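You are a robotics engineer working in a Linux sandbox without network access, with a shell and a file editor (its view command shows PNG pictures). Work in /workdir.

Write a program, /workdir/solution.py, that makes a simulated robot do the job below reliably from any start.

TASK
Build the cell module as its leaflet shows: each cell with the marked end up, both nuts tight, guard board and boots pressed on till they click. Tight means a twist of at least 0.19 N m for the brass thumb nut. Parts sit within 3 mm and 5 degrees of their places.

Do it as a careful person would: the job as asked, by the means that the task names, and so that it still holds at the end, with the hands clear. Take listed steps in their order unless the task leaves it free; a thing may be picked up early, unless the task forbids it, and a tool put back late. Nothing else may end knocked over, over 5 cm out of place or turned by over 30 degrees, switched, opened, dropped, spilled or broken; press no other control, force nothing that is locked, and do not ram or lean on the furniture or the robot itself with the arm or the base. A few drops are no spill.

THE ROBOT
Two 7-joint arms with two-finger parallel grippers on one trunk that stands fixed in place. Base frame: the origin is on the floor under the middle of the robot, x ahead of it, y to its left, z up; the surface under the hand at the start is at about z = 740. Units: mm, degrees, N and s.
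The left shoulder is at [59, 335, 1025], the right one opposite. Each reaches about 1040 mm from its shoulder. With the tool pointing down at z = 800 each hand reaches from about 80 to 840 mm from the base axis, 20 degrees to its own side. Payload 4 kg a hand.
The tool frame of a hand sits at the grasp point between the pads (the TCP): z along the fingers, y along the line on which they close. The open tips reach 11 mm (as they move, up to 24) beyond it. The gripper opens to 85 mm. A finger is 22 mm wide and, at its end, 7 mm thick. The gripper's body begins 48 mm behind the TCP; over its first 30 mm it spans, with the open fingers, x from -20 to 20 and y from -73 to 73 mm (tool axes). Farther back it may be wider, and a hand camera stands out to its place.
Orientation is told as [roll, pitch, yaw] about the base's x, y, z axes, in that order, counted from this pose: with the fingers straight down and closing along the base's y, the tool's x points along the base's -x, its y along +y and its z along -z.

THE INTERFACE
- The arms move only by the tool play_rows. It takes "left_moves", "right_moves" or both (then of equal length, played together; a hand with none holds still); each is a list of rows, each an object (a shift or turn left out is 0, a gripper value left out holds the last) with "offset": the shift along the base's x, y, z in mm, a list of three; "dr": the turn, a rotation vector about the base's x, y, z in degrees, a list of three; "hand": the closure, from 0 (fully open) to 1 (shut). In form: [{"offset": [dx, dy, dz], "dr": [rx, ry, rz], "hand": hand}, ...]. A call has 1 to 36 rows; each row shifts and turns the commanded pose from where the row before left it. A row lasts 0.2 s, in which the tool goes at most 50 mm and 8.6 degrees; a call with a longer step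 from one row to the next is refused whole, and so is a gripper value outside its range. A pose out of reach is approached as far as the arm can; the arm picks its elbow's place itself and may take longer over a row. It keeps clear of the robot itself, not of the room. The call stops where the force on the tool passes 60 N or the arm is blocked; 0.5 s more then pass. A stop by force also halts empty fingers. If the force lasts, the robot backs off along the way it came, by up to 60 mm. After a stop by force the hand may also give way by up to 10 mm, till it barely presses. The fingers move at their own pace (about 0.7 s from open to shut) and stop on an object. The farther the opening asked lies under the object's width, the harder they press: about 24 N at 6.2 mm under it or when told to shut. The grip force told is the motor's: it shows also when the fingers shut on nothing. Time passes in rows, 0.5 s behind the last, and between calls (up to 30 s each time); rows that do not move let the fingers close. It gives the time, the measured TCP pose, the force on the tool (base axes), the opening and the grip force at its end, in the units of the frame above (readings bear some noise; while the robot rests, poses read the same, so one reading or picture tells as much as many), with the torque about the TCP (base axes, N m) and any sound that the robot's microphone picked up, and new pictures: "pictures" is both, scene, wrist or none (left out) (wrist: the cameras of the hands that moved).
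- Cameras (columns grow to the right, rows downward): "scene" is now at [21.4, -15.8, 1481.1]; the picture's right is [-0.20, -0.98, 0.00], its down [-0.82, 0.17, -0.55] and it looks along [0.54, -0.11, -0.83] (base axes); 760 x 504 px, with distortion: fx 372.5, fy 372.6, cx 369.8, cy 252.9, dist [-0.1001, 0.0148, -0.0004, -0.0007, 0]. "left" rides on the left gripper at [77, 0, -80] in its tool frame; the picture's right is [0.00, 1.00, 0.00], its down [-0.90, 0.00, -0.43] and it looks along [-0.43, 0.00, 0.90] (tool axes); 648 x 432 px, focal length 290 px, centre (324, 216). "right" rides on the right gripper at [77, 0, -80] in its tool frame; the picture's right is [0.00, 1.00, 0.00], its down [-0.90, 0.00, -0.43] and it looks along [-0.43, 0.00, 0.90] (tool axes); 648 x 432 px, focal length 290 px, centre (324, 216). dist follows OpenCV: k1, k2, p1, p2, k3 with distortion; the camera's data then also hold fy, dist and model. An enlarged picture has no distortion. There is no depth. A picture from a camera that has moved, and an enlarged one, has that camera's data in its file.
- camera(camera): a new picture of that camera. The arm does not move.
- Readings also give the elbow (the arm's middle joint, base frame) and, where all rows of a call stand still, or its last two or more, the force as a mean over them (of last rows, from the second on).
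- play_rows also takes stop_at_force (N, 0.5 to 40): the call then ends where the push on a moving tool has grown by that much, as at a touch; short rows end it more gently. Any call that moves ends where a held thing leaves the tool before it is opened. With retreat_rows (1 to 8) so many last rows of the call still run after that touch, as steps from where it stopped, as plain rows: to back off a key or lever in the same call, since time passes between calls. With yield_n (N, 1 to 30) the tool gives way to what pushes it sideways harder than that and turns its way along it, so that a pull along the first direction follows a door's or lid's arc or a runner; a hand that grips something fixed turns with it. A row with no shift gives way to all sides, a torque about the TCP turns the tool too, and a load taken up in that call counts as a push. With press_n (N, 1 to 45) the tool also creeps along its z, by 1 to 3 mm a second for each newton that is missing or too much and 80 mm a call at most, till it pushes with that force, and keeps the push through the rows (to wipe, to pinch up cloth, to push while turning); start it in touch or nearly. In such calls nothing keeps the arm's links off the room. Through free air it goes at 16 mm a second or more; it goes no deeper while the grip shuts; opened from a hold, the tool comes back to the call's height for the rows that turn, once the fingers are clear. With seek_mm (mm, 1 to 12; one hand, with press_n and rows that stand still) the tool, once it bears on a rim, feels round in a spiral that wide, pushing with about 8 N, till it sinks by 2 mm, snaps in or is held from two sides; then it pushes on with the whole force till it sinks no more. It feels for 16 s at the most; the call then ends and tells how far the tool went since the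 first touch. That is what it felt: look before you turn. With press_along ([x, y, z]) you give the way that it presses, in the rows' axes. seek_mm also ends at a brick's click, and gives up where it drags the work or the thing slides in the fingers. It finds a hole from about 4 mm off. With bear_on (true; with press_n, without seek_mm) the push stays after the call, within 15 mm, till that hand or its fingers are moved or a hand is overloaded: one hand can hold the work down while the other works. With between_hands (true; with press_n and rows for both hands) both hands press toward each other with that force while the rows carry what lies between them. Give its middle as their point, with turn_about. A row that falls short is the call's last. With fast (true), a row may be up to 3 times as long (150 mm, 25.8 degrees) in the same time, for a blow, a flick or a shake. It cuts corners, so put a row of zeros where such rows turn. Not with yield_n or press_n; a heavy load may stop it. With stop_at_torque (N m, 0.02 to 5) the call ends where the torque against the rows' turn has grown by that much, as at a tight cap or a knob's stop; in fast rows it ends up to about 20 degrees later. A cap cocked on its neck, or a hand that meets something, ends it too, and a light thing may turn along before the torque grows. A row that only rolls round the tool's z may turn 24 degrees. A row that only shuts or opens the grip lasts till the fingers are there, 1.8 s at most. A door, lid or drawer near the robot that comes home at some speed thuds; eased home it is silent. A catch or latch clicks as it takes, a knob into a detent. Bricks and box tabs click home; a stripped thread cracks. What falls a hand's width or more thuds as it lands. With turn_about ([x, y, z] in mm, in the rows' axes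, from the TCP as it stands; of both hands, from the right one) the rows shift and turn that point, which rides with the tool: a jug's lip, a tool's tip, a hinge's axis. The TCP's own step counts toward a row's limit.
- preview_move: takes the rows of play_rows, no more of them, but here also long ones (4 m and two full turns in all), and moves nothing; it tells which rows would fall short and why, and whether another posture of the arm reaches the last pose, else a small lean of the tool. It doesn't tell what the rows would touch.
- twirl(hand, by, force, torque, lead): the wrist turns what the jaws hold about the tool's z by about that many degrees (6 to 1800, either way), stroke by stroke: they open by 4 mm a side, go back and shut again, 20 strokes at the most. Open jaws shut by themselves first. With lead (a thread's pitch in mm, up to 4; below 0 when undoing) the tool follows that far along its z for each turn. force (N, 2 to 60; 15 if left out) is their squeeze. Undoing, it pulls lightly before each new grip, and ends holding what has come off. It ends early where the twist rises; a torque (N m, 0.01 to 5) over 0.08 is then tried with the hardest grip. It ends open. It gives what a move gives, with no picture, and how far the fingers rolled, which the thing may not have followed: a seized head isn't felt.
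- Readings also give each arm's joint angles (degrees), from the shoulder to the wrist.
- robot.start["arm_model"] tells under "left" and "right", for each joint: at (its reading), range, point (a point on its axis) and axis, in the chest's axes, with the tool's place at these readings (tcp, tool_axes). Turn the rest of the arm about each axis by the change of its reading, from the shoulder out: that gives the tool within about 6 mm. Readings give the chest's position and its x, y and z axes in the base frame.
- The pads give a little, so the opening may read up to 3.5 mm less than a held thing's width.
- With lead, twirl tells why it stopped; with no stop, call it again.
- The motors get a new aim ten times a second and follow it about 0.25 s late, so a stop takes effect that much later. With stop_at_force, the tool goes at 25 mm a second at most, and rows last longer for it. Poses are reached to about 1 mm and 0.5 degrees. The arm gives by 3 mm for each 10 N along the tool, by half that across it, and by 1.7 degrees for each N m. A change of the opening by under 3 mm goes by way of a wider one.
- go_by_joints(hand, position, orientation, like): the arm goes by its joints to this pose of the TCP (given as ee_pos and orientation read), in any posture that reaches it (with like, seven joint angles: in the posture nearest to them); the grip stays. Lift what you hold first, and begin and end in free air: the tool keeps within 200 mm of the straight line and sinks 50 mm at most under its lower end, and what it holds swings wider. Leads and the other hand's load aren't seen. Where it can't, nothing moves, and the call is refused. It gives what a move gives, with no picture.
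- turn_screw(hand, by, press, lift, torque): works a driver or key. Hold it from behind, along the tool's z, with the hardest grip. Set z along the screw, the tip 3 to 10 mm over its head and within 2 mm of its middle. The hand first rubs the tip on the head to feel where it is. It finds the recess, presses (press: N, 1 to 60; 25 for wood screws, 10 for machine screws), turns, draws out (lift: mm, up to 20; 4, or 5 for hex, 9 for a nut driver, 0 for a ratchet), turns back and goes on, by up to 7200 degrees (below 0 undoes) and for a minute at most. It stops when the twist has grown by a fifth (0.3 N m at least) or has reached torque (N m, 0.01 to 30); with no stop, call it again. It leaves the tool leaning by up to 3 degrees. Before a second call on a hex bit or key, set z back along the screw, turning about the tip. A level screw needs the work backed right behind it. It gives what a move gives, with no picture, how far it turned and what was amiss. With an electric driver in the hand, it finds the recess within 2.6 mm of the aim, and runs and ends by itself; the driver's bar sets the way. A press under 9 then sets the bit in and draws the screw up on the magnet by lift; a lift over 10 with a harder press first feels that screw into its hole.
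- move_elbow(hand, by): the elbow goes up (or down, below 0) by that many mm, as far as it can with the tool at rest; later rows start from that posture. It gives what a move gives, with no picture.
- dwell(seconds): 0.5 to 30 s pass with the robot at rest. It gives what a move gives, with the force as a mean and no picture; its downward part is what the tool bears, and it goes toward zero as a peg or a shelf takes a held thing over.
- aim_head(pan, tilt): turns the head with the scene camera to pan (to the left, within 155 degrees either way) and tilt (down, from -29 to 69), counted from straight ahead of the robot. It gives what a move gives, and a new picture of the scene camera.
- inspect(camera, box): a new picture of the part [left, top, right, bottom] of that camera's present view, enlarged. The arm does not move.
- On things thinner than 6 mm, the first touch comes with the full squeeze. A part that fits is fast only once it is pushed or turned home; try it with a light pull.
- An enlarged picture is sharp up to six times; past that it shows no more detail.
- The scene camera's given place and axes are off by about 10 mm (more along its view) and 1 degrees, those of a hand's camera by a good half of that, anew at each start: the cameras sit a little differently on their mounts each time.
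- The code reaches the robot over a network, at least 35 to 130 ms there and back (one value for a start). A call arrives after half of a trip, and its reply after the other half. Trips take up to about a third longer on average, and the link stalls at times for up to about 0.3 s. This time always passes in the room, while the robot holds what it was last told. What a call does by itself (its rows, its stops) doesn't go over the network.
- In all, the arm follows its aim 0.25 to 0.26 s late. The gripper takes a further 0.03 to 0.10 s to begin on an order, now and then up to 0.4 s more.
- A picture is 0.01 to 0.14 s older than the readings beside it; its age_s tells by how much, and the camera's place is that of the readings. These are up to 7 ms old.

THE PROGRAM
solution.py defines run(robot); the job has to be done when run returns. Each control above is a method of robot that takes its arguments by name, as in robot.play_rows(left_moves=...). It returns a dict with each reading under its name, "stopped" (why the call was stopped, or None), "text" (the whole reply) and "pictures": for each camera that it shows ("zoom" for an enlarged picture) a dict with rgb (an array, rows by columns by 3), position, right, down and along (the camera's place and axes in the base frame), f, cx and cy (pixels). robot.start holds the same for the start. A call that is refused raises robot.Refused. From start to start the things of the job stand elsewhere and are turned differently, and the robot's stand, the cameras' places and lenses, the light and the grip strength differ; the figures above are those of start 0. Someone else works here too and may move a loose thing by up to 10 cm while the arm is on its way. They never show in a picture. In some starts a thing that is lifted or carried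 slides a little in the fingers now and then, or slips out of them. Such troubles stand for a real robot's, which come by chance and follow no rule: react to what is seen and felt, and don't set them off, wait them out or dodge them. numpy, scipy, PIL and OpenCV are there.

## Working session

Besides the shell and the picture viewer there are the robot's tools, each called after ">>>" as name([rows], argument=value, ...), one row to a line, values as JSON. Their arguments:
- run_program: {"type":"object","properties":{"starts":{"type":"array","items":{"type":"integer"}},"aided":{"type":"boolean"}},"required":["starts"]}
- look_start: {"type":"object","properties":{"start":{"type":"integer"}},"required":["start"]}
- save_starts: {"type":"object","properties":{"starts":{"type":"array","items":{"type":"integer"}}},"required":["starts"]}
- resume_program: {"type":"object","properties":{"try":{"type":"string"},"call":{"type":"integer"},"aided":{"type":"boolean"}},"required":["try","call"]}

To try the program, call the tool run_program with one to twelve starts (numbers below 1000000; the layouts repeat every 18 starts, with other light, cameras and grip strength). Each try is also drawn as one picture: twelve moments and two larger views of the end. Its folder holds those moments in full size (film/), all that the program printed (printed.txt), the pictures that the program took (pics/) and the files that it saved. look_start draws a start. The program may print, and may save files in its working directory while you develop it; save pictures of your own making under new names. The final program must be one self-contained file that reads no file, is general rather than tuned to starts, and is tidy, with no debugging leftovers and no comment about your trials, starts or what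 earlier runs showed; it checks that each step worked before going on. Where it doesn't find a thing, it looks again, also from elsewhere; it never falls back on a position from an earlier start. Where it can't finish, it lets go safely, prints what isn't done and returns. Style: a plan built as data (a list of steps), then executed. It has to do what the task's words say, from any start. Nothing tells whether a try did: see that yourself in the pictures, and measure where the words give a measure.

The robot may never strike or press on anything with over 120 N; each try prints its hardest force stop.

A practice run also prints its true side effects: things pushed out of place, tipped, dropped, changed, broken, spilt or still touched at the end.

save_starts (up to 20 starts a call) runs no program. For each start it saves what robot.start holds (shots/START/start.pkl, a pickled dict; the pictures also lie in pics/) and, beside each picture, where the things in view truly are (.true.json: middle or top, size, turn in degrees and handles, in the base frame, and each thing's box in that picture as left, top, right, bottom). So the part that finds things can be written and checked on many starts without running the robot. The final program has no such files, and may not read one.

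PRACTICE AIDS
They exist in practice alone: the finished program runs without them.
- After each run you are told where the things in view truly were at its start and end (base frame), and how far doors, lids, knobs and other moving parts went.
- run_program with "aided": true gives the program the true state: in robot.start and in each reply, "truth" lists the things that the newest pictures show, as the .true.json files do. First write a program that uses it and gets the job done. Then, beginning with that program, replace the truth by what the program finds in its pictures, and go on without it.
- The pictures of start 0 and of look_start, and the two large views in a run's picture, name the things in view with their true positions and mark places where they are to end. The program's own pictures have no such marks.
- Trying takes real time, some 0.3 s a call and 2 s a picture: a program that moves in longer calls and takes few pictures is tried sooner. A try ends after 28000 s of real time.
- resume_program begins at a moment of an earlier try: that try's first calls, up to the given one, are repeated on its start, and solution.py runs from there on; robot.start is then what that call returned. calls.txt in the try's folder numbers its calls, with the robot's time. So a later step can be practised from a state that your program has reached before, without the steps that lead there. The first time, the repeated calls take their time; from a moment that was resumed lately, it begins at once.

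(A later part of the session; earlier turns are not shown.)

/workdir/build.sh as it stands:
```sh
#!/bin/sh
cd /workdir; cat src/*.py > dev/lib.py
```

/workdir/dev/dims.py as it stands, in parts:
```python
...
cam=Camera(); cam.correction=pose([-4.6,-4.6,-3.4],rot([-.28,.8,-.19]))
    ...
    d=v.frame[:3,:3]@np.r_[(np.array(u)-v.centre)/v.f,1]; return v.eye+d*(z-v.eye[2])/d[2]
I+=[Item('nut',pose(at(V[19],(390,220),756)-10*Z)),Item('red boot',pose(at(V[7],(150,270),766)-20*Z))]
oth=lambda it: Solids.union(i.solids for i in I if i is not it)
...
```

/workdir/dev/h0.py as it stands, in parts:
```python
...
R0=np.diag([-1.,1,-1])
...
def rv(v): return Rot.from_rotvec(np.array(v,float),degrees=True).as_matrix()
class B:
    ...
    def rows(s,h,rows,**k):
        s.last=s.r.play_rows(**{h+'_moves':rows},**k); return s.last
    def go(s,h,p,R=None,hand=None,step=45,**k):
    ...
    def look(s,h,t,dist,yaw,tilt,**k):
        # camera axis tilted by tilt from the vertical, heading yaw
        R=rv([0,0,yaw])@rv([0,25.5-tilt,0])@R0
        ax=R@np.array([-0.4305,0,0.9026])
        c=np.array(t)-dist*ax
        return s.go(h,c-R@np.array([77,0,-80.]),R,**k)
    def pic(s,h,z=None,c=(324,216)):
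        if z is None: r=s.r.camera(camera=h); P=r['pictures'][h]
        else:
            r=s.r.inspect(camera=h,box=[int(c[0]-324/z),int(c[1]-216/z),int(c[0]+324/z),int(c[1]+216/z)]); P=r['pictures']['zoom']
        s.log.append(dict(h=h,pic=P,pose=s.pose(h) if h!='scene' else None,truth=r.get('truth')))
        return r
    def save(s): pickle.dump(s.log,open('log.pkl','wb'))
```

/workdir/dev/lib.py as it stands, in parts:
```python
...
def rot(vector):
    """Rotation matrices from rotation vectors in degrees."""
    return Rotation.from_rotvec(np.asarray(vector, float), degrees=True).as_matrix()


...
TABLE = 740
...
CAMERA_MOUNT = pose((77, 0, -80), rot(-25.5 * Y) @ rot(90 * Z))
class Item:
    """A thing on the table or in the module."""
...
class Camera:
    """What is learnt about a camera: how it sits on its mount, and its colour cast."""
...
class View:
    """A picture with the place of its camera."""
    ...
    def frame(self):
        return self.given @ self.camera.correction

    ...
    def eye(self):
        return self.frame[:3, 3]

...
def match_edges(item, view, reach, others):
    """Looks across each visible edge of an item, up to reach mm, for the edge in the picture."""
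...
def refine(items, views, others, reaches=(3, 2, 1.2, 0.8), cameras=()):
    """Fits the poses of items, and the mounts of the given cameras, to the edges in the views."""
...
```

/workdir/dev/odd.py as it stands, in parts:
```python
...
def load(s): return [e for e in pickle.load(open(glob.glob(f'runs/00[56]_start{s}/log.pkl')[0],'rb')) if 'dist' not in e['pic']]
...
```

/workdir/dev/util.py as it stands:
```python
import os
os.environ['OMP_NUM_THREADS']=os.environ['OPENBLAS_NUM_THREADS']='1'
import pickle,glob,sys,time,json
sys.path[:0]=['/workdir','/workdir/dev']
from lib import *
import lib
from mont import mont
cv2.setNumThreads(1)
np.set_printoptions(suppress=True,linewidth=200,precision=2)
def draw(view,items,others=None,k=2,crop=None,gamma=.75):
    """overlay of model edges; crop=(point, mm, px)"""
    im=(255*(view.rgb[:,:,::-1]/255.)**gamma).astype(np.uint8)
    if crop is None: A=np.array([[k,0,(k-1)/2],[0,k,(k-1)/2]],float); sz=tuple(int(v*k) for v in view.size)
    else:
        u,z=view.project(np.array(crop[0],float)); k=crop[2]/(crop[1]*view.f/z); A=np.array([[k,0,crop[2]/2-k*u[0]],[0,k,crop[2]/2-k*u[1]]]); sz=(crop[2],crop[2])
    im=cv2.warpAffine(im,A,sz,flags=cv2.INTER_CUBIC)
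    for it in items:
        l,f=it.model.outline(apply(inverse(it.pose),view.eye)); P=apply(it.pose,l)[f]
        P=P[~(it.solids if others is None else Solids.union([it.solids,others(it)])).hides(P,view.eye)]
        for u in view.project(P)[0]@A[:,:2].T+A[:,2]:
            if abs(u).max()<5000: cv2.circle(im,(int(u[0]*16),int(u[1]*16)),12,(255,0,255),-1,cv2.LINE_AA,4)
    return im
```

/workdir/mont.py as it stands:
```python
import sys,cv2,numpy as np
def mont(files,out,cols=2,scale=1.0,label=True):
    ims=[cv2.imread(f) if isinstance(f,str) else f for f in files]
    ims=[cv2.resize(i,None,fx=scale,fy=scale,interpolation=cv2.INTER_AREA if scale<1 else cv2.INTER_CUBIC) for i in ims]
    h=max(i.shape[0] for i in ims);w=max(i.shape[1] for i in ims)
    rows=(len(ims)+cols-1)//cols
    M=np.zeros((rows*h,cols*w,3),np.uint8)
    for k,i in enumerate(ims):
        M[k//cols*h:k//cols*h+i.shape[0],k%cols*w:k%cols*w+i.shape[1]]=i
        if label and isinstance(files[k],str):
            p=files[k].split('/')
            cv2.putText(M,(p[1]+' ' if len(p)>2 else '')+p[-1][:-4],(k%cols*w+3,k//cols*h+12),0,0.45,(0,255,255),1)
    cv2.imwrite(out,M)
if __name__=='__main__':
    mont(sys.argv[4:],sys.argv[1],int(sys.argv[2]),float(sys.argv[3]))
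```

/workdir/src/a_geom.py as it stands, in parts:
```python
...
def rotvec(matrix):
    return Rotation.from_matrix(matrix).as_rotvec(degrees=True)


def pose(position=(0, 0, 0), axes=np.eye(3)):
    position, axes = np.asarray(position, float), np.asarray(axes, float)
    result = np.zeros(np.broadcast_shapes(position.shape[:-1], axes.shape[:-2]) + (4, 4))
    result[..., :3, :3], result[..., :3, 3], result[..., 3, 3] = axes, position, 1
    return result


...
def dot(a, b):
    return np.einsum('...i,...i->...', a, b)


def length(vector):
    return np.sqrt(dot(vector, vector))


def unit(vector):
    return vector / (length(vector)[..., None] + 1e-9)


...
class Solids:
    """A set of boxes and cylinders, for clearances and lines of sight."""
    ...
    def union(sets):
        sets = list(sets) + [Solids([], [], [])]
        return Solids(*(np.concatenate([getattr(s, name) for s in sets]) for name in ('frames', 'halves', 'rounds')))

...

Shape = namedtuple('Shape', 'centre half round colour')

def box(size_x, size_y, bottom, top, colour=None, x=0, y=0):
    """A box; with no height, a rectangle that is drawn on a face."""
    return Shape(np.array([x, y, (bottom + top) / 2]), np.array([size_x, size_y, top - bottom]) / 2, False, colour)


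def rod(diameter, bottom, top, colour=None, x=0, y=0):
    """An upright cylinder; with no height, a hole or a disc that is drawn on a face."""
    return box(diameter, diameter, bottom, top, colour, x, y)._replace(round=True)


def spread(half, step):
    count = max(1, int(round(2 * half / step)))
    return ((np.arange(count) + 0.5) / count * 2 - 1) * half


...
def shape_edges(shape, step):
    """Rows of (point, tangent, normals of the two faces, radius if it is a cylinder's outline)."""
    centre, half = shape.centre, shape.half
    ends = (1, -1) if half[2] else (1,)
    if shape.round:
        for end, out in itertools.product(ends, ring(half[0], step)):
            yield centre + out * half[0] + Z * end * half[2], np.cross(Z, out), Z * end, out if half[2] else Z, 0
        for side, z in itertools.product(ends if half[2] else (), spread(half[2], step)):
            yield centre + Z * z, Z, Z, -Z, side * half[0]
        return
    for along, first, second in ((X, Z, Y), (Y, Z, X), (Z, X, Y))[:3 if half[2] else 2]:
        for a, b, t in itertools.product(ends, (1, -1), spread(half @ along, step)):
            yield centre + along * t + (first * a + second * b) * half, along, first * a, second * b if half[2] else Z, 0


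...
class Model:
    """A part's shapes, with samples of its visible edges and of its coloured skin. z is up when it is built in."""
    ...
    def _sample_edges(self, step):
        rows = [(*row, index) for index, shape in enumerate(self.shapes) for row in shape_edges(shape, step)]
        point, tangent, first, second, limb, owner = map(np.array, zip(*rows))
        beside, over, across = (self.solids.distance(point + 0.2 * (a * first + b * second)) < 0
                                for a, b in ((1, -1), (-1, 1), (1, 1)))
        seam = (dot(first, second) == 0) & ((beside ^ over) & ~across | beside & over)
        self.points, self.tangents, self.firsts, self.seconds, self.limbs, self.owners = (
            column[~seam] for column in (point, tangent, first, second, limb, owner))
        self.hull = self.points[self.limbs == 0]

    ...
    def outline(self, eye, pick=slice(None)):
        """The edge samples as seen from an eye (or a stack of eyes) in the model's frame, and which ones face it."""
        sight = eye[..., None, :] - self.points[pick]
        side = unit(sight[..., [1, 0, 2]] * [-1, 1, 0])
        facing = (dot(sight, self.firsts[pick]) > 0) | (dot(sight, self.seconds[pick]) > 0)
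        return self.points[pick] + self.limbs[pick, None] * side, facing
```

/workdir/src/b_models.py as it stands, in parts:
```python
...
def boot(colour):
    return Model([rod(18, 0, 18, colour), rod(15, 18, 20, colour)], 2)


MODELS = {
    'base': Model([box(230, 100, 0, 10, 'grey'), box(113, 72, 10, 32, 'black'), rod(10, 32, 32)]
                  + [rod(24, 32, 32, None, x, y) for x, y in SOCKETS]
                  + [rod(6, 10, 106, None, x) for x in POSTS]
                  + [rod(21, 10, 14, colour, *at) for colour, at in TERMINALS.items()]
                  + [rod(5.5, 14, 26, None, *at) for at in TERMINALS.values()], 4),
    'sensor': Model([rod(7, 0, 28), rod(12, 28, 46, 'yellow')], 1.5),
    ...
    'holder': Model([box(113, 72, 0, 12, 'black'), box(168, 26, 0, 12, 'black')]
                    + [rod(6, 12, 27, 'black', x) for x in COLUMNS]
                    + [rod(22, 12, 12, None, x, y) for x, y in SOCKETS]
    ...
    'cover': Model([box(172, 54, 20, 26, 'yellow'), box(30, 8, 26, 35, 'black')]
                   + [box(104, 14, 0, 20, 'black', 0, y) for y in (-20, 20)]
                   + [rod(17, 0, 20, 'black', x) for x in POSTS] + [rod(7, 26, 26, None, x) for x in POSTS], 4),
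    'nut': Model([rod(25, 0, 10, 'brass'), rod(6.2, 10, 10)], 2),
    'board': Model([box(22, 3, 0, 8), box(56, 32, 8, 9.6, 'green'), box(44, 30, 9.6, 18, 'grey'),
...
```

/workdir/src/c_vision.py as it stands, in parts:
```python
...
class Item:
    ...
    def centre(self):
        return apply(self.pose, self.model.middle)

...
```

View /workdir/pics/m1.png

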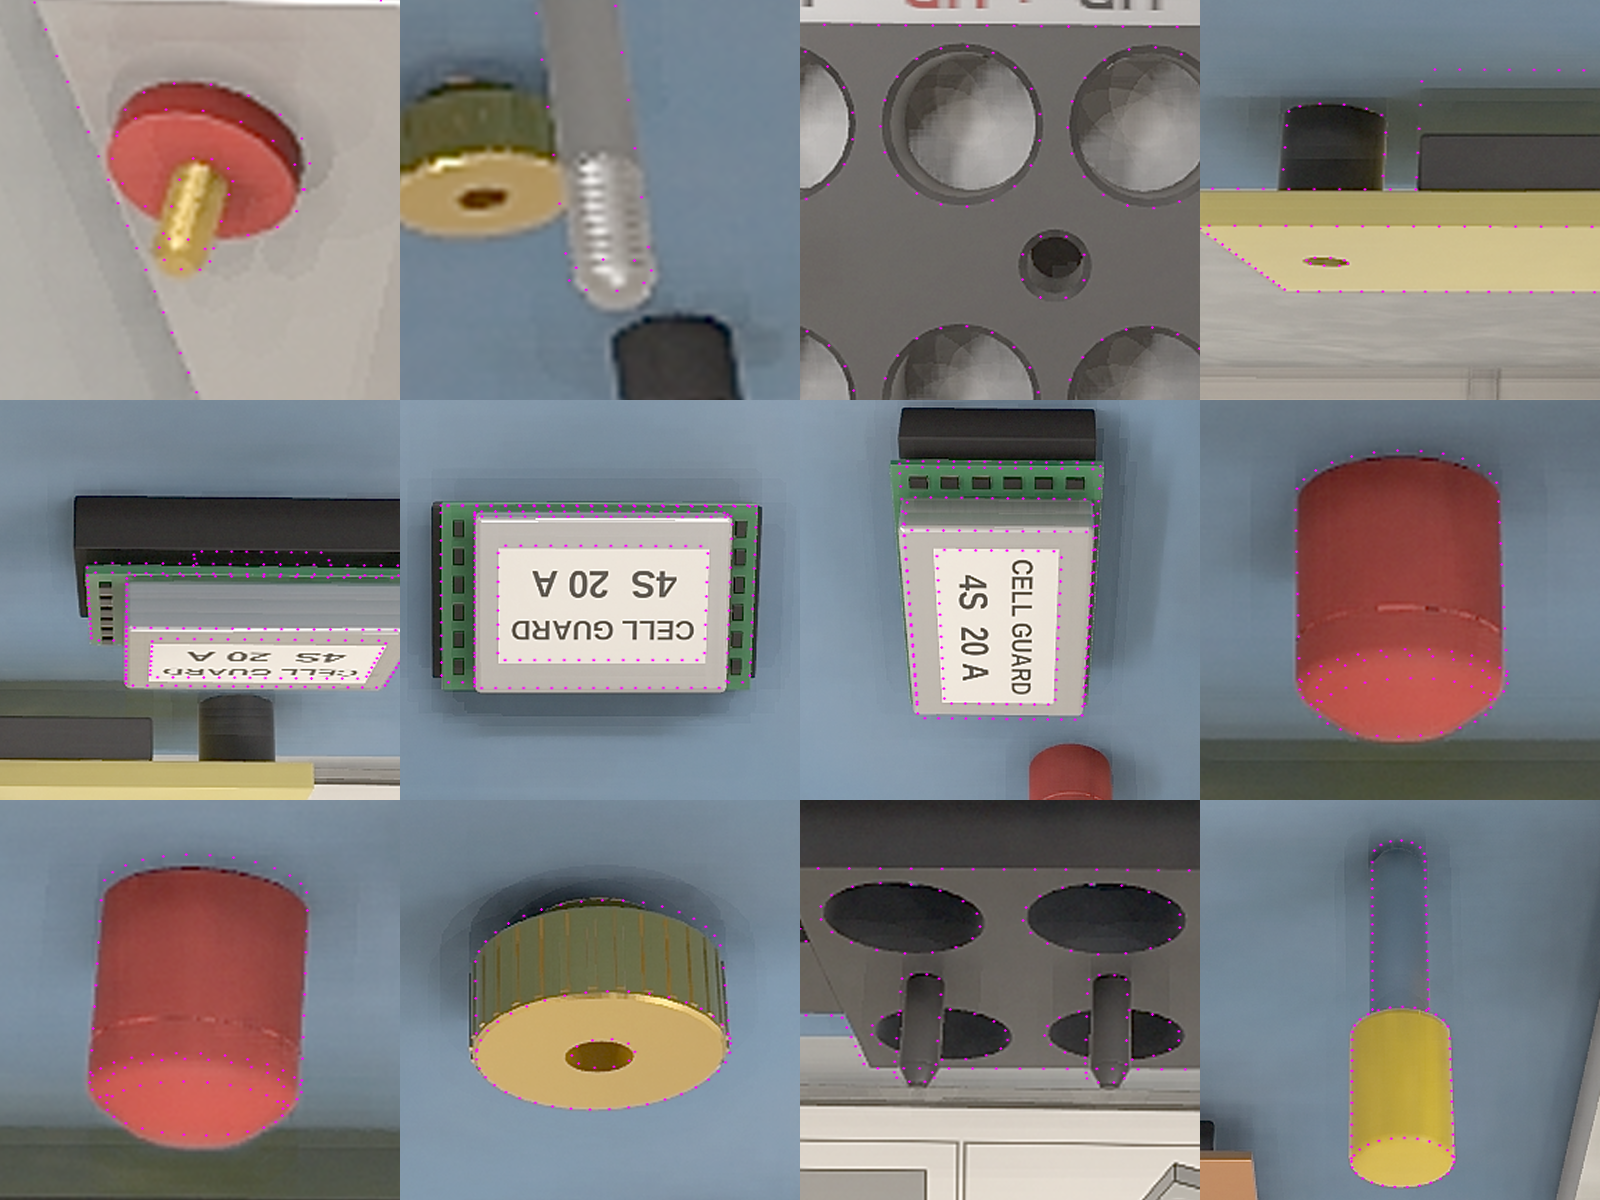

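```bash
cd /workdir; python3 - <<'E'
def sub(f,L):
    s=open(f).read()
    for a,b in L:
        assert a in s,a; s=s.replace(a,b)
    open(f,'w').write(s)
sub('src/a_geom.py',[("'centre half round colour')","'centre half round colour dome')"),
("top - bottom]) / 2, False, colour)","top - bottom]) / 2, False, colour, 0)"),
("def rod(diameter, bottom, top, colour=None, x=0, y=0):","def rod(diameter, bottom, top, colour=None, x=0, y=0, dome=0):"),
('"""An upright cylinder; with no height, a hole or a disc that is drawn on a face."""','"""An upright cylinder, its top rim rounded by dome; with no height, a hole or disc that is drawn on a face."""'),
("_replace(round=True)","_replace(round=True, dome=dome)"),
("radius if it is a cylinder's outline","radius if the edge is a rounded one"),
("""            yield centre + out * half[0] + Z * end * half[2], np.cross(Z, out), Z * end, out if half[2] else Z, 0
        for side, z in itertools.product(ends if half[2] else (), spread(half[2], step)):
            yield centre + Z * z, Z, Z, -Z, side * half[0]
""","""            dome = shape.dome * (end > 0)
            yield (centre + out * (half[0] - dome) + Z * end * (half[2] - dome), np.cross(Z, out),
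                   Z * end, out if half[2] else Z, dome)
        for side, z in itertools.product(ends if half[2] else (), spread(half[2] - shape.dome / 2, step)):
            yield centre + Z * (z - shape.dome / 2), Z * side, Z, -Z, half[0]
"""),
("""        side = unit(sight[..., [1, 0, 2]] * [-1, 1, 0])
        facing = (dot(sight, self.firsts[pick]) > 0) | (dot(sight, self.seconds[pick]) > 0)
        return self.points[pick] + self.limbs[pick, None] * side, facing
""","""        side = unit(np.cross(self.tangents[pick], sight))
        limb = self.limbs[pick] * np.where(dot(side, self.firsts[pick] + self.seconds[pick]) < 0, -1, 1)
        first, second = dot(sight, self.firsts[pick]) > 0, dot(sight, self.seconds[pick]) > 0
        return self.points[pick] + limb[..., None] * side, np.where(limb == 0, first | second, first ^ second)
"""),
("seam = (dot(first, second) == 0) &","seam = (limb == 0) & (dot(first, second) == 0) &"),
("self.hull = self.points[self.limbs == 0]","self.hull = self.points + self.limbs[:, None] * unit(self.firsts + self.seconds)"),
])
sub('src/b_models.py',[("Model([rod(18, 0, 18, colour), rod(15, 18, 20, colour)], 2)","Model([rod(18, 0, 20, colour, dome=2.5)], 2)"),
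("rod(6, 10, 106, None, x)","rod(6, 10, 110, None, x, dome=2.9)"),("rod(5.5, 14, 26, None, *at)","rod(6, 14, 30, None, *at, dome=2.9)"),("rod(6, 12, 27, 'black', x)","rod(6, 12, 29, 'black', x, dome=2.9)"),
("box(104, 14, 0, 20","box(104, 14, 9, 20"),("rod(25, 0, 10, 'brass'), rod(6.2, 10, 10)","rod(15, 0, 4), rod(25, 4, 14, 'brass'), rod(6.2, 14, 14)"),("rod(7, 26","rod(7.4, 26"),("box(113, 72, 10","box(112.5, 72, 10"),("rod(24, 32","rod(23.8, 32")])
E
cat > dev/ed.py <<'E'
def sub(f,L):
    s=open(f).read()
    for a,b in L:
        assert s.count(a)==1,(s.count(a),a); s=s.replace(a,b)
    open(f,'w').write(s)
E
sed -i 's/756)-10\*Z/760)-14*Z/' dev/dims.py; ./build.sh; python3 dev/dims.py 2 nut 'red boot' cover board base| grep -v "32\.   3\|12\.   1[12]"
cat > dev/pv.py <<'E'
from util import *
I,c=pickle.load(open('dev/dims.pkl','rb')); I=[Item(*i) for i in I]; cam=Camera(); cam.correction=c
L=[e for e in pickle.load(open('runs/007_start0/log.pkl','rb'))+pickle.load(open('runs/005_start0/log.pkl','rb')) if e['h']=='right']
oth=lambda it: Solids.union(i.solids for i in I if i is not it)
for mode in ('cam','tcp'):
    V=[View(cam,e['pic']) for e in L]
    if mode=='tcp':
        for v,e in zip(V,L): v.given=pose(*e['pose'])@CAMERA_MOUNT
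    refine(I,V,oth,(2,1.2,1,.8,.6),[cam]); E=[];o=[]
    for v,e in zip(V,L):
        ms=[m for m in (match_edges(it,v,1.5,oth(it)) for it in I) if m]
        if not ms: continue
        pts,n,er,w,s=[np.concatenate(c) for c in zip(*ms)]; sc=length(n); J=(unit(n)@v.frame[:3,:3])[:,:2]; er=er/sc; x=np.zeros(2)
        for wd in (1,.5,.3,.2): tr=w/(1+((er-J@x)/wd)**2)**2; x=np.linalg.solve(J.T@(J*tr[:,None])+.05*np.eye(2),J.T@(er*tr))
        o.append(x)
    o=np.array(o); print(mode,cam.correction[:3,3],rotvec(cam.correction[:3,:3]),'rms view shift',np.sqrt((o**2).mean(0)),abs(o).max(0))
E
python3 dev/pv.py
```

```text
[-3.8  -3.85 -4.28] [-0.18  0.71 -0.22]
base [409.77 -58.57 744.82] [   2.7     0.3  -165.23] tilt 1.87
    box [  0.    0.  228.9  99.5   0.2   9.8] sup 0.33
    box [  0.1   0.  112.   72.    9.8  31.7] sup 0.4
    rod [ 0.1 -0.2 10.  10.  32.  32.4] sup 0.3
    rod [14.1 20.8 23.3 23.8 32.  32.7] sup 0.33
    rod [42.2 20.8 23.4 23.8 32.  32.5] sup 0.27
    rod [-72.   -0.    5.8   6.   10.7 110.1] sup 0.44
    rod [ 72.2   0.1   5.8   6.   10.  110.1] sup 0.4
    rod [101.3 -25.9  20.7  21.   10.4  14.5] sup 0.37
    rod [-101.1  -26.1   20.7   21.     9.9   14. ] sup 0.35
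    rod [101.4 -26.    5.8   6.   15.5  30. ] sup 0.43
    rod [-101.   -26.     5.6    6.    14.8   30.1] sup 0.32
sensor [545.36  95.58 745.96] [0.19 0.16 8.42] tilt 0.25
cell [414.41 150.82 739.15] [-0.26 -0.5  56.2 ] tilt 0.54
sleeve [ 359.05 -305.55  739.72] [  0.18  -0.18 -82.02] tilt 0.23
holder [736.63  14.77 746.2 ] [ -0.03  -0.02 -90.  ] tilt 0.03
plate [634.69  49.67 755.98] [ -0.16  -0.01 -89.98] tilt 0.14
plate [634.71 -35.27 755.97] [  0.05   0.18 -89.93] tilt 0.17
cover [ 737.05 -200.4   745.85] [  0.11  -0.07 -89.95] tilt 0.12
    box [  0.1   0.  172.4  54.1  20.2  25.9] sup 0.46
    box [ 0.1  0.1 29.9  7.7 26.2 35. ] sup 0.43
    box [  0.2 -19.  103.5  13.4  10.2  20. ] sup 0.37
    rod [-72.   -0.2  17.4  17.    0.2  20. ] sup 0.47
    rod [72.4  0.2 17.3 17.   0.1 20. ] sup 0.39
    rod [-72.1   0.    7.5   7.4  26.   25.8] sup 0.34
    rod [72.1  0.2  7.3  7.4 26.  25.9] sup 0.43
board [ 634.85 -132.42  749.62] [  0.05  -0.23 -90.03] tilt 0.21
    box [-0.2 -1.5 21.9  3.7  0.4  8. ] sup 0.23
    box [-0.1 -0.3 56.1 31.9  7.7 10. ] sup 0.31
    box [ 0.   0.6 44.3 30.9  9.6 17.4] sup 0.4
    box [-0.1  0.1 36.4 20.2 18.  18.1] sup 0.31
nut [ 565.1  -215.25  745.57] [  0.81  -0.22 -35.04] tilt 0.83
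    rod [ 0.1 -0.1 14.8 15.   0.3  4. ] sup 0.48
    rod [-0.1  0.1 25.2 25.   4.4 13.7] sup 0.29
    rod [-0.1  0.1  6.3  6.2 14.  14.1] sup 0.39
red boot [ 649.99 -195.58  746.16] [-0.01 -0.37  7.06] tilt 0.37
    rod [ 0.  -0.  17.8 18.  -0.1 20. ] sup 0.43
cam [-3.41 -3.86 -4.3 ] [-0.18  0.63 -0.26] rms view shift [0.32 0.29] [1.41 1.  ]
tcp [-3.62 -4.06 -3.96] [-0.2   0.63 -0.16] rms view shift [0.14 0.16] [0.42 0.36]
```

```bash
cd /workdir; cat >> dev/util.py <<'E'
KIND={'module base':'base','temperature sensor':'sensor','teal cell':'cell','spacer sleeve':'sleeve','upper cell holder':'holder','copper bus plate':'plate','clamp cover':'cover'}
def survey_log(s): return pickle.load(open(glob.glob(f'/workdir/runs/00[56]_start{s}/log.pkl')[0],'rb'))
def truth(s):
    T={}
    for c in ('scene','left','right'):
        for t in json.load(open(f'/workdir/shots/{s}/pics/000_{c}.true.json'))['things']: T[(t['name'],tuple(t['centre']))]=t
    return list(T.values())
E
cat >> src/c_vision.py <<'E'
def table_features(view, middle):
    """Corner features of a view laid flat on the table: places there, descriptors and rays."""
    axes, scale = view.frame[:3, :3], 0.8
    corners = (np.array([[0, 0], [1, 0], [0, 1], [1, 1]]) * view.size - view.centre) / view.f
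    rays = np.column_stack([corners, np.ones(4)]) @ axes.T
    ground = view.eye + rays * ((TABLE + 20 - view.eye[2]) / np.minimum(rays[:, 2:], -0.2))
    low, high = (np.clip(end, middle - 480, middle + 480) for end in (ground.min(axis=0), ground.max(axis=0)))
    to_ray = axes.T @ np.column_stack([X * scale, Y * scale, [low[0], low[1], TABLE + 20] - view.eye])
    to_pixel = np.array([[view.f, 0, view.centre[0]], [0, view.f, view.centre[1]], [0, 0, 1]]) @ to_ray
    grey = np.uint8(255 * (cv2.cvtColor(view.rgb, cv2.COLOR_RGB2GRAY) / 255) ** 0.7)
    size = tuple(int(side) + 16 for side in (high - low)[:2] / scale)
    flat, inside = (cv2.warpPerspective(image, to_pixel, size, flags=cv2.INTER_LINEAR | cv2.WARP_INVERSE_MAP, borderMode=mode)
                    for image, mode in ((grey, cv2.BORDER_REPLICATE), (np.ones_like(grey), cv2.BORDER_CONSTANT)))
    sift = cv2.SIFT_create(contrastThreshold=0.015)
    spots = {(*k.pt, k.size, k.octave) for k in sift.detect(flat, cv2.erode(inside, np.ones((15, 15)))) if k.size < 20}
    spots, descriptors = sift.compute(flat, [cv2.KeyPoint(x, y, width, 0, 0, octave) for x, y, width, octave in sorted(spots)])
    spots = np.reshape([(k.pt[0] - 0.25, k.pt[1] - 0.25, 1) for k in spots], (-1, 3))
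    return spots[:, :2] * scale + low[:2], descriptors, unit(spots @ to_ray.T)


def calibrate_mounts(views, middle):
    """Finds the camera corrections with which the rays to the same features meet."""
    cameras = list(dict.fromkeys(view.camera for view in views))
    features = [table_features(view, middle) for view in views]
    pairs = []
    for (i, a), (j, b) in itertools.combinations(enumerate(features), 2):
        if length(views[i].eye - views[j].eye) < 20 or min(len(a[0]), len(b[0])) < 2:
            continue
        close = np.uint8(length(a[0][:, None] - b[0]) < 70)
        for best in cv2.BFMatcher().knnMatch(a[1], b[1], 2, mask=close):
            if len(best) == 2 and best[0].distance < min(220, 0.75 * best[1].distance):
                pairs.append((i, j, a[2][best[0].queryIdx], b[2][best[0].trainIdx]))
    first, second, first_ray, second_ray = map(np.array, zip(*pairs))
    given, owner = np.array([view.given for view in views]), [cameras.index(view.camera) for view in views]

    def corrections(values):
        return pose(values.reshape(-1, 6)[:, :3], rot(values.reshape(-1, 6)[:, 3:] / 10))

    def misses(values):
        frames = given @ corrections(values)[owner]
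        a, b = frames[first], frames[second]
        normal = unit(np.cross(dot(a[:, :3, :3], first_ray[:, None]), dot(b[:, :3, :3], second_ray[:, None])))
        return np.append(dot(b[:, :3, 3] - a[:, :3, 3], normal), 0.02 * values)

    values = np.zeros(6 * len(cameras))
    for width in (5, 2, 1, 0.5, 0.25):
        values = least_squares(misses, values, loss='cauchy', f_scale=width, max_nfev=30).x
    for camera, correction in zip(cameras, corrections(values)):
        camera.correction = correction


E
./build.sh; cat > dev/pv2.py <<'E'
from util import *
for s in map(int,sys.argv[1:]):
  LL=survey_log(s); T=[t for t in truth(s) if t['tilt']==0 and KIND[t['name']]!='sleeve']
  for h in ('left','right'):
    L=[e for e in LL if e['h']==h]; out=[]
    for mode in ('cam','tcp'):
        cam=Camera(); V=[View(cam,e['pic']) for e in L]
        if mode=='tcp':
            for v,e in zip(V,L): v.given=pose(*e['pose'])@CAMERA_MOUNT
        calibrate_mounts(V,np.array([600,-40,740]))
        I=[Item(KIND[t['name']],pose(np.array(t['centre'])-Z*t['size'][2]/2,rot(t['yaw']*Z))) for t in T]
        oth=lambda it: Solids.union(i.solids for i in I if i is not it)
        refine(I,V,oth,(4,3)); refine(I,V,oth,(2,1.5,1.2,1,.8),[cam]); o=[]
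        for v,e in zip(V,L):
            ms=[m for m in (match_edges(it,v,1.5,oth(it)) for it in I) if m]
            if not ms: continue
            pts,n,er,w,_=[np.concatenate(c) for c in zip(*ms)]; sc=length(n); J=(unit(n)@v.frame[:3,:3])[:,:2]; er=er/sc; x=np.zeros(2)
            if len(w)<150: continue
            for wd in (1,.5,.3,.2): tr=w/(1+((er-J@x)/wd)**2)**2; x=np.linalg.solve(J.T@(J*tr[:,None])+.05*np.eye(2),J.T@(er*tr))
            o.append(x)
        d=np.array([i.centre-t['centre'] for i,t in zip(I,T)])
        out.append(f"{mode} shift {np.sqrt(np.mean(np.square(o))):.2f} off {np.median(d,0).round(1)} m {cam.correction[:3,3].round(1)}")
    print(s,h[0],*out,sep=' | ',flush=True)
E
(python3 dev/pv2.py 0 1 4 6 & python3 dev/pv2.py 7 8 10 14; wait)
```

```text
7 | l | cam shift 0.07 off [ 1.1 -1.4 -0.7] m [ 2.3 -3.5  5.4] | tcp shift 0.11 off [-0.2  1.   1.3] m [ 1.9 -2.1  5.9]
0 | l | cam shift 0.09 off [-0.4 -1.  -1.5] m [-4.9  0.6 -5.1] | tcp shift 0.09 off [-0.3 -0.3  1.9] m [-6.7  0.7 -7.1]
7 | r | cam shift 0.05 off [ 0.7  0.  -0.7] m [ 0.4 -4.3 -4.3] | tcp shift 0.03 off [ 0.   0.7 -3.4] m [ 0.5 -7.3  2.7]
0 | r | cam shift 0.12 off [ 0.7  0.5 -3.8] m [-3.8 -8.9 -1.5] | tcp shift 0.08 off [ 0.   0.1 -0.2] m [-2.9 -5.9 -4.3]
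8 | l | cam shift 0.04 off [ 0.3  1.7 -1. ] m [ 2.3 -0.8 -1.9] | tcp shift 0.07 off [ 0.1  0.1 -2.7] m [-1.9  1.4  0.2]
1 | l | cam shift 0.04 off [ 0.3  0.7 -0. ] m [-5.5 -4.1  4.2] | tcp shift 0.06 off [ 0.1  0.1 -1.1] m [-6.5 -3.4  6.2]
1 | r | cam shift 0.02 off [ 0.5  0.  -0. ] m [ -1.9   4.3 -10.6] | tcp shift 0.04 off [-1.3 -0.3  3.9] m [ -2.8   7.5 -13.3]
8 | r | cam shift 0.04 off [0.  1.1 0. ] m [-6.1 -1.8 -9.1] | tcp shift 0.05 off [-1.2 -0.4  2.1] m [ -5.9  -1.  -10.8]
4 | l | cam shift 0.10 off [-1.7 -1.5  2.5] m [ 1.9 -0.5 -4. ] | tcp shift 0.10 off [ 0.4  0.1 -0.8] m [ 2.9 -3.  -0.7]
10 | l | cam shift 0.04 off [0.5 1.  0.6] m [2.1 2.  5.8] | tcp shift 0.07 off [ 0.6  0.5 -4.5] m [ 3.6  0.2 11.5]
4 | r | cam shift 0.06 off [1.3 1.3 0.2] m [4.6 9.6 7.8] | tcp shift 0.07 off [-0.   0.5 -0.1] m [7.3 6.  6.3]
10 | r | cam shift 0.03 off [0.4 0.9 0. ] m [4.1 3.9 7.9] | tcp shift 0.17 off [0. 0. 0.] m [-7.5  2.9 14.3]
14 | l | cam shift 0.09 off [-1.6 -0.3  1.9] m [ 0.2  9.2 -1.2] | tcp shift 0.05 off [-0.4 -0.1  2.2] m [-3.7  8.1 -0.3]
6 | l | cam shift 0.06 off [-1.4 -0.4 -1.1] m [ 1.  -8.5  3.3] | tcp shift 0.04 off [-0.2  0.4  0.5] m [-1.1 -9.1  2.5]
14 | r | cam shift 0.03 off [0. 0. 0.] m [-3.4 -2.9 -8.1] | tcp shift 0.09 off [ 0.9  0.  -2.9] m [ 0.9 -3.8 -0.8]
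6 | r | cam shift 0.05 off [-0.3  0.  -1.4] m [  0.8  -2.7 -10. ] | tcp shift 0.04 off [ 0.1  0.2 -1.5] m [  7.1  -2.2 -10.9]
```

```bash
cd /workdir
cat dev/h0.py - > solution.py <<'E'
def run(robot):
    import io,contextlib
    np.set_printoptions(suppress=True,linewidth=200,precision=2)
    f=open('out.txt','w')
    a=np.radians(25.5); M=np.array([[0,1,0],[-np.cos(a),0,-np.sin(a)],[-np.sin(a),0,np.cos(a)]]).T
    with contextlib.redirect_stdout(f):
        b=B(robot); h='left'
        p,R=b.pose(h)
        def rep(tag,pic=False):
            q,Q=b.pose(h); o=''
            if pic:
                P=robot.camera(camera=h)['pictures'][h]; Rt=np.array([P['right'],P['down'],P['along']]).T@M.T
                o=f"cam {P['position']-Rt@[77,0,-80]-p} {Rot.from_matrix(Rt@R.T).as_rotvec(degrees=True)}"
            print(tag,q-p,Rot.from_matrix(Q@R.T).as_rotvec(degrees=True),b.last[h+'_ft_force'],b.last[h+'_ft_torque'],o)
        def mv(d,w=(0,0,0),n=1,pic=False):
            nonlocal p,R
            b.rows(h,[{'offset':list(np.array(d)/n),'dr':list(np.array(w)/n)}]*n); p=p+d; R=rv(w)@R; rep(f'mv {d} {w}',pic)
        for d,w,n in [((-50,-60,-80),(0,0,60),8),((100,0,0),(0,0,0),2),((-100,0,0),(0,0,0),2),((0,0,-40),(0,0,0),4),((0,0,40),(0,-30,0),4),((0,0,0),(0,30,0),4)]:
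            mv(d,w,n,True)
            for i in range(2): b.last=robot.dwell(seconds=.5); rep('   dwell',i==1)
        for d in [(.3,0,0)]*3+[(-.3,0,0)]*3+[(0,.5,0)]*3+[(0,-.5,0)]*3+[(0,0,-5)]*3+[(0,0,5)]*2: mv(d,pic=True)
        r=robot.preview_move(left_moves=[{'offset':[100,0,0]},{'offset':[400,0,0]},{'dr':[0,0,-200]}]); print(r['text'],r.keys())
        r=robot.preview_move(left_moves=[{'offset':[100,0,0]}]); print(r)
        print('-----')
        b.go('left',[400,400,1080],rv([0,0,90])@R0,hand=1)
        for t,d,y,ti,z in [([520,-350,780],260,0,70,2),([620,-370,780],330,-90,50,1.3),([620,-350,780],330,-10,5,1.3),([850,-200,800],330,-10,65,1.3),([850,0,850],400,0,70,1.1),([590,150,760],260,0,60,2)]:
            b.look('right',t,d,y,ti); r=b.pic('right',z)
        b.save()
    f.close()
E
```

```text
(no output)
```

>>> run_program(starts=[0], aided=true)

```text
start 0: the program ran to its end; ended at 55 s after 79 calls; force stops 0; side effects: none; picture: runs/008_start0/film.png
truly, at the start (base frame, mm): module base middle [408.0, -58.0, 798.0], turned -165.0 degrees; temperature sensor middle [546.0, 96.0, 769.0], turned 177.0 degrees; teal cell middle [415.0, 150.0, 775.0], turned 172.0 degrees; teal cell middle [616.0, 150.0, 781.0], turned 137.0 degrees; teal cell middle [510.0, 150.0, 781.0], turned -176.0 degrees; teal cell middle [669.0, 205.0, 781.0], turned -129.0 degrees; teal cell middle [563.0, 150.0, 781.0], turned -82.0 degrees; teal cell middle [616.0, 205.0, 781.0], turned -35.0 degrees; teal cell middle [563.0, 205.0, 781.0], turned 12.0 degrees; teal cell middle [669.0, 150.0, 781.0], turned 59.0 degrees; spacer sleeve middle [360.0, -305.0, 765.0], turned 24.0 degrees; spacer sleeve middle [686.0, -347.0, 765.0], turned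 -119.0 degrees; upper cell holder middle [737.0, 15.0, 760.0], turned -90.0 degrees; copper bus plate middle [635.0, 50.0, 757.0], turned -90.0 degrees; copper bus plate middle [635.0, -35.0, 757.0], turned -90.0 degrees; clamp cover middle [737.0, -200.0, 764.0], turned -90.0 degrees
truly, at the end (base frame, mm): module base middle [408.0, -58.0, 798.0], turned -165.0 degrees; temperature sensor middle [546.0, 96.0, 769.0], turned 177.0 degrees; teal cell middle [415.0, 150.0, 775.0], turned 172.0 degrees; teal cell middle [616.0, 150.0, 781.0], turned 137.0 degrees; teal cell middle [510.0, 150.0, 781.0], turned -176.0 degrees; teal cell middle [669.0, 205.0, 781.0], turned -129.0 degrees; teal cell middle [563.0, 150.0, 781.0], turned -82.0 degrees; teal cell middle [616.0, 205.0, 781.0], turned -35.0 degrees; teal cell middle [563.0, 205.0, 781.0], turned 12.0 degrees; teal cell middle [669.0, 150.0, 781.0], turned 59.0 degrees; spacer sleeve middle [360.0, -305.0, 765.0], turned 24.0 degrees; upper cell holder middle [737.0, 15.0, 760.0], turned -90.0 degrees; copper bus plate middle [635.0, 50.0, 757.0], turned -90.0 degrees; copper bus plate middle [635.0, -35.0, 757.0], turned -90.0 degrees; clamp cover middle [737.0, -200.0, 764.0], turned -90.0 degrees; brass thumb nut middle [565.0, -215.0, 753.0], turned -90.0 degrees
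```

```bash
cd /workdir; sed '/-----/q' runs/008_start0/out.txt | cut -c1-600 | tr -s ' '
```

```text
mv (-50, -60, -80) (0, 0, 60) [ 0. -0.4 -0.4] [0.05 0.09 0.1 ] [0.0, -0.6, -0.4] [0.04, 0.0, 0.02] cam [-0.61 -1.76 -1.43] [0.09 0.04 0.04]
 dwell [ 0.1 -0.4 0. ] [ 0.05 0.09 -0.1 ] [0.3, 0.1, 0.1] [0.0, -0.03, 0.0] 
 dwell [ 0.1 -0.3 -0.1] [ 0.05 0.09 -0.1 ] [-1.1, -0.1, 1.3] [-0.02, 0.01, -0.02] cam [-0.42 -1.61 -1.15] [ 0.04 0.01 -0.08]
mv (100, 0, 0) (0, 0, 0) [0.8 0.6 1.3] [ 0.06 0.31 -0.1 ] [-0.6, 0.0, -1.2] [0.01, -0.01, -0.02] cam [ 0.17 -1.16 -0.24] [ 0.03 0.26 -0.11]
 dwell [0.4 0.2 1.1] [ 0.05 0.09 -0.1 ] [-0.5, 0.0, -0.2] [0.03, 0.07, -0.03] 
 dwell [0.4 0.2 1. ] [ 0.05 0.09 -0.1 ] [-1.3, 0.1, -0.2] [0.01, 0.0, 0.01] cam [-0.25 -1.22 0.03] [ 0.03 0.03 -0.08]
mv (-100, 0, 0) (0, 0, 0) [1.3 0.8 0. ] [ 0.07 -0.27 -0.1 ] [-1.0, 0.6, 0.5] [-0.03, 0.0, -0.05] cam [ 0.47 -0.49 -0.59] [ 0.07 -0.19 -0.1 ]
 dwell [ 1.2 0.7 -0.2] [ 0.05 0.09 -0.1 ] [0.6, -1.5, -0.4] [0.01, -0.04, 0.03] 
 dwell [ 1.2 0.7 -0.2] [ 0.05 0.09 -0.1 ] [0.7, 0.3, 0.2] [-0.01, -0.01, -0.01] cam [ 0.37 -0.72 -0.97] [ 0.04 0.03 -0.09]
mv (0, 0, -40) (0, 0, 0) [ 0.3 -0.2 -0.5] [ 0.05 0.09 -0.1 ] [-0.7, -0.5, 0.7] [0.02, 0.01, 0.03] cam [-0.51 -1.45 -1.45] [ 0.09 0.08 -0.09]
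 dwell [ 0.5 -0.1 -0.1] [ 0.05 0.09 -0.1 ] [0.4, 0.2, 0.6] [-0.04, -0.03, 0.0] 
 dwell [ 0.5 -0.1 -0.2] [ 0.05 0.09 -0.1 ] [0.5, 0.5, -0.2] [0.05, -0.03, 0.03] cam [-0.27 -1.49 -1.05] [ 0.05 0.03 -0.06]
mv (0, 0, 40) (0, -30, 0) [ 0.7 -0.4 0.7] [-0.22 -0.04 0.23] [0.2, 0.1, 0.9] [-0.04, 0.0, 0.03] cam [ 0.01 -1.93 -0.02] [-0.15 -0.07 0.17]
 dwell [ 0.8 -0.2 0.3] [-0.08 0. 0.26] [0.1, 0.0, -0.2] [0.0, 0.01, 0.01] 
 dwell [ 0.8 -0.2 0.4] [-0.08 0. 0.26] [0.3, 0.1, -0.2] [0.0, 0.01, 0.0] cam [ 0.19 -1.65 -0.43] [-0.06 -0.05 0.17]
mv (0, 0, 0) (0, 30, 0) [ 1. -0.3 0.5] [ 0.04 -0.14 -0.2 ] [-0.9, 0.3, -0.2] [0.01, 0.02, 0.02] cam [ 0.37 -1.74 -0.68] [-0.01 -0.19 -0.17]
 dwell [ 0.3 0.2 -0.2] [ 0.04 -0.14 -0.1 ] [0.2, 0.2, 0.5] [-0.01, -0.02, 0.02] 
 dwell [ 0.3 0.2 -0.3] [ 0.04 -0.14 -0.1 ] [-0.1, 0.4, -0.5] [0.03, -0.01, -0.01] cam [-0.48 -1.44 -1.01] [ 0.06 -0.18 -0.15]
mv (0.3, 0, 0) (0, 0, 0) [ 0.8 0. -0.3] [ 0.04 -0.14 -0.1 ] [-0.7, -0.2, 0.0] [0.0, 0.02, 0.0] cam [ 0.22 -1.44 -1.11] [ 0.06 -0.17 -0.15]
mv (0.3, 0, 0) (0, 0, 0) [ 0.5 0. -0.3] [ 0.04 -0.14 -0.1 ] [-0.4, -0.3, -0.7] [0.0, 0.0, 0.0] cam [-0.06 -1.54 -1.01] [ 0.05 -0.19 -0.16]
mv (0.3, 0, 0) (0, 0, 0) [ 0.2 0. -0.2] [ 0.04 -0.14 -0.1 ] [-0.1, -0.4, 0.5] [-0.04, 0.03, -0.01] cam [-0.35 -1.54 -1.01] [ 0.05 -0.19 -0.15]
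mv (-0.3, 0, 0) (0, 0, 0) [ 0.5 0. -0.3] [ 0.04 -0.14 -0.1 ] [0.3, 0.5, 0.0] [-0.01, 0.01, -0.01] cam [-0.06 -1.54 -1.01] [ 0.05 -0.19 -0.15]
mv (-0.3, 0, 0) (0, 0, 0) [ 0.8 0. -0.3] [ 0.04 -0.14 -0.1 ] [0.5, -1.1, -0.2] [0.0, -0.01, -0.03] cam [ 0.24 -1.54 -1.01] [ 0.05 -0.19 -0.15]
mv (-0.3, 0, 0) (0, 0, 0) [0.4 0.3 0. ] [ 0.04 -0.14 -0.1 ] [-0.5, 0.0, -0.9] [-0.02, 0.0, 0.02] cam [-0.36 -1.24 -0.81] [ 0.05 -0.19 -0.15]
mv (0, 0.5, 0) (0, 0, 0) [ 0.4 -0.2 -0.1] [ 0.04 -0.14 -0.1 ] [0.0, 0.3, 0.0] [-0.02, 0.03, -0.02] cam [-0.38 -1.74 -0.92] [ 0.05 -0.18 -0.15]
mv (0, 0.5, 0) (0, 0, 0) [ 0.6 0.5 -0.1] [ 0.04 -0.14 -0.1 ] [0.6, 0.5, 0.0] [0.0, 0.0, 0.02] cam [-0. -1.25 -1.04] [ 0.05 -0.16 -0.14]
mv (0, 0.5, 0) (0, 0, 0) [0.5 0. 0.1] [ 0.04 -0.14 -0.1 ] [0.3, 0.3, -0.2] [-0.02, 0.03, -0.01] cam [-0.07 -1.85 -0.91] [ 0.05 -0.18 -0.15]
mv (0, -0.5, 0) (0, 0, 0) [0.5 0.5 0. ] [ 0.04 -0.14 -0.1 ] [-0.6, -0.9, 0.0] [-0.01, 0.02, -0.02] cam [-0.08 -1.35 -0.92] [ 0.05 -0.18 -0.15]
mv (0, -0.5, 0) (0, 0, 0) [ 0.1 -0.4 -0.2] [ 0.04 -0.14 -0.1 ] [1.4, -0.1, -0.8] [0.04, -0.01, -0.01] cam [-0.64 -1.73 -1.09] [ 0.07 -0.21 -0.15]
mv (0, -0.5, 0) (0, 0, 0) [ 0.1 0.2 -0.4] [ 0.04 -0.14 -0.1 ] [0.8, 0.1, 0.5] [0.0, -0.01, 0.01] cam [-0.57 -1.12 -1.2 ] [ 0.06 -0.19 -0.14]
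mv (0, 0, -5) (0, 0, 0) [0.3 0.1 0.2] [ 0.09 -0.05 -0.1 ] [-0.5, -0.7, 0.0] [0.03, 0.01, 0.01] cam [-0.45 -1.09 -0.41] [ 0.08 -0.14 -0.13]
mv (0, 0, -5) (0, 0, 0) [0.6 0.1 0.3] [ 0.04 -0.14 -0.1 ] [-1.4, 0.0, 0.6] [0.02, -0.02, 0.02] cam [-0.27 -1.33 -0.49] [ 0.07 -0.19 -0.15]
mv (0, 0, -5) (0, 0, 0) [ 0.4 0.1 -0.3] [ 0.09 -0.05 -0.1 ] [-0.4, -0.4, 0.6] [-0.01, 0.0, -0.02] cam [-0.65 -1.38 -1.01] [ 0.08 -0.14 -0.12]
mv (0, 0, 5) (0, 0, 0) [ 0. -0.8 -0.2] [ 0.04 -0.14 -0.1 ] [-0.9, -0.4, -0.6] [0.0, -0.03, 0.01] cam [-0.61 -1.94 -0.93] [ 0.05 -0.16 -0.15]
mv (0, 0, 5) (0, 0, 0) [ 0.7 -0.4 0.4] [ 0.04 -0.14 -0.1 ] [0.4, -0.6, 0.2] [0.0, 0.03, -0.03] cam [-0.09 -1.92 -0.61] [ 0.06 -0.18 -0.14]
left hand would fall short: row 2, 3 (row 2: joint 4 at its end (1 is at the shoulder); short by 225.0 mm and 0.0 degrees; no clear posture reaches the last pose from here) dict_keys(['stopped', 'text', 'left hand would fall short', 'truth', 'pictures'])
{'stopped': None, 'text': 'every row is in reach', 'every row is in reach': '', 'truth': [{'name': 'module base', 'centre': [408.0, -58.0, 798.0], 'size': [230.0, 100.0, 110.0], 'yaw': -165.0, 'tilt': 2, 'foot_top_z': [740.0, 857.0]}, {'name': 'temperature sensor', 'centre': [546.0, 96.0, 769.0], 'size': [12.0, 12.0, 46.0], 'yaw': 177.0, 'tilt': 0, 'foot_top_z': [746.0, 792.0]}, {'name': 'teal cell', 'centre': [415.0, 150.0, 775.0], 'size': [21.0, 21.0, 70.0], 'yaw': 172.0, 'tilt': 0, 'foot_top_z': [740.0, 810.0]}, {'name': 'teal cell', 'centre': [616.0, 150.0, 781.0], 'size': [21.0, 21.0, 70.
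-----
```

```bash
cd /workdir
cat > dev/env.py <<'E'
from util import *
cam=Camera(); cam.correction=pose([-3.62,-4.06,-3.96],rot([-0.2,0.63,-0.16]))
L=[e for e in pickle.load(open('runs/008_start0/log.pkl','rb'))+survey_log(0) if e['h']=='right']
V=[View(cam,e['pic']) for e in L]
for v,e in zip(V,L): v.given=pose(*e['pose'])@CAMERA_MOUNT
sc=Camera(); sc.correction=pose([3.75,-1.53,-3.42],rot([.09,.44,-1.3]))
S=[View(sc,e['pic']) for e in survey_log(0) if e['h']=='scene' and 'dist' not in e['pic']]
def tri(*obs):
    A=0;b=0
    for v,u in obs:
        d=unit(v.frame[:3,:3]@np.r_[(np.array(u)-v.centre)/v.f,1]); Q=np.eye(3)-np.outer(d,d); A=A+Q; b=b+Q@v.eye
    return np.linalg.solve(A,b)
def at(v,u,z):
    d=v.frame[:3,:3]@np.r_[(np.array(u)-v.centre)/v.f,1]; return v.eye+d*(z-v.eye[2])/d[2]
if __name__=='__main__': mont([draw(v,[],k=1) for v in V[:6]],'pics/m1.png',3)
E
python3 dev/env.py
```

```text
(no output)
```

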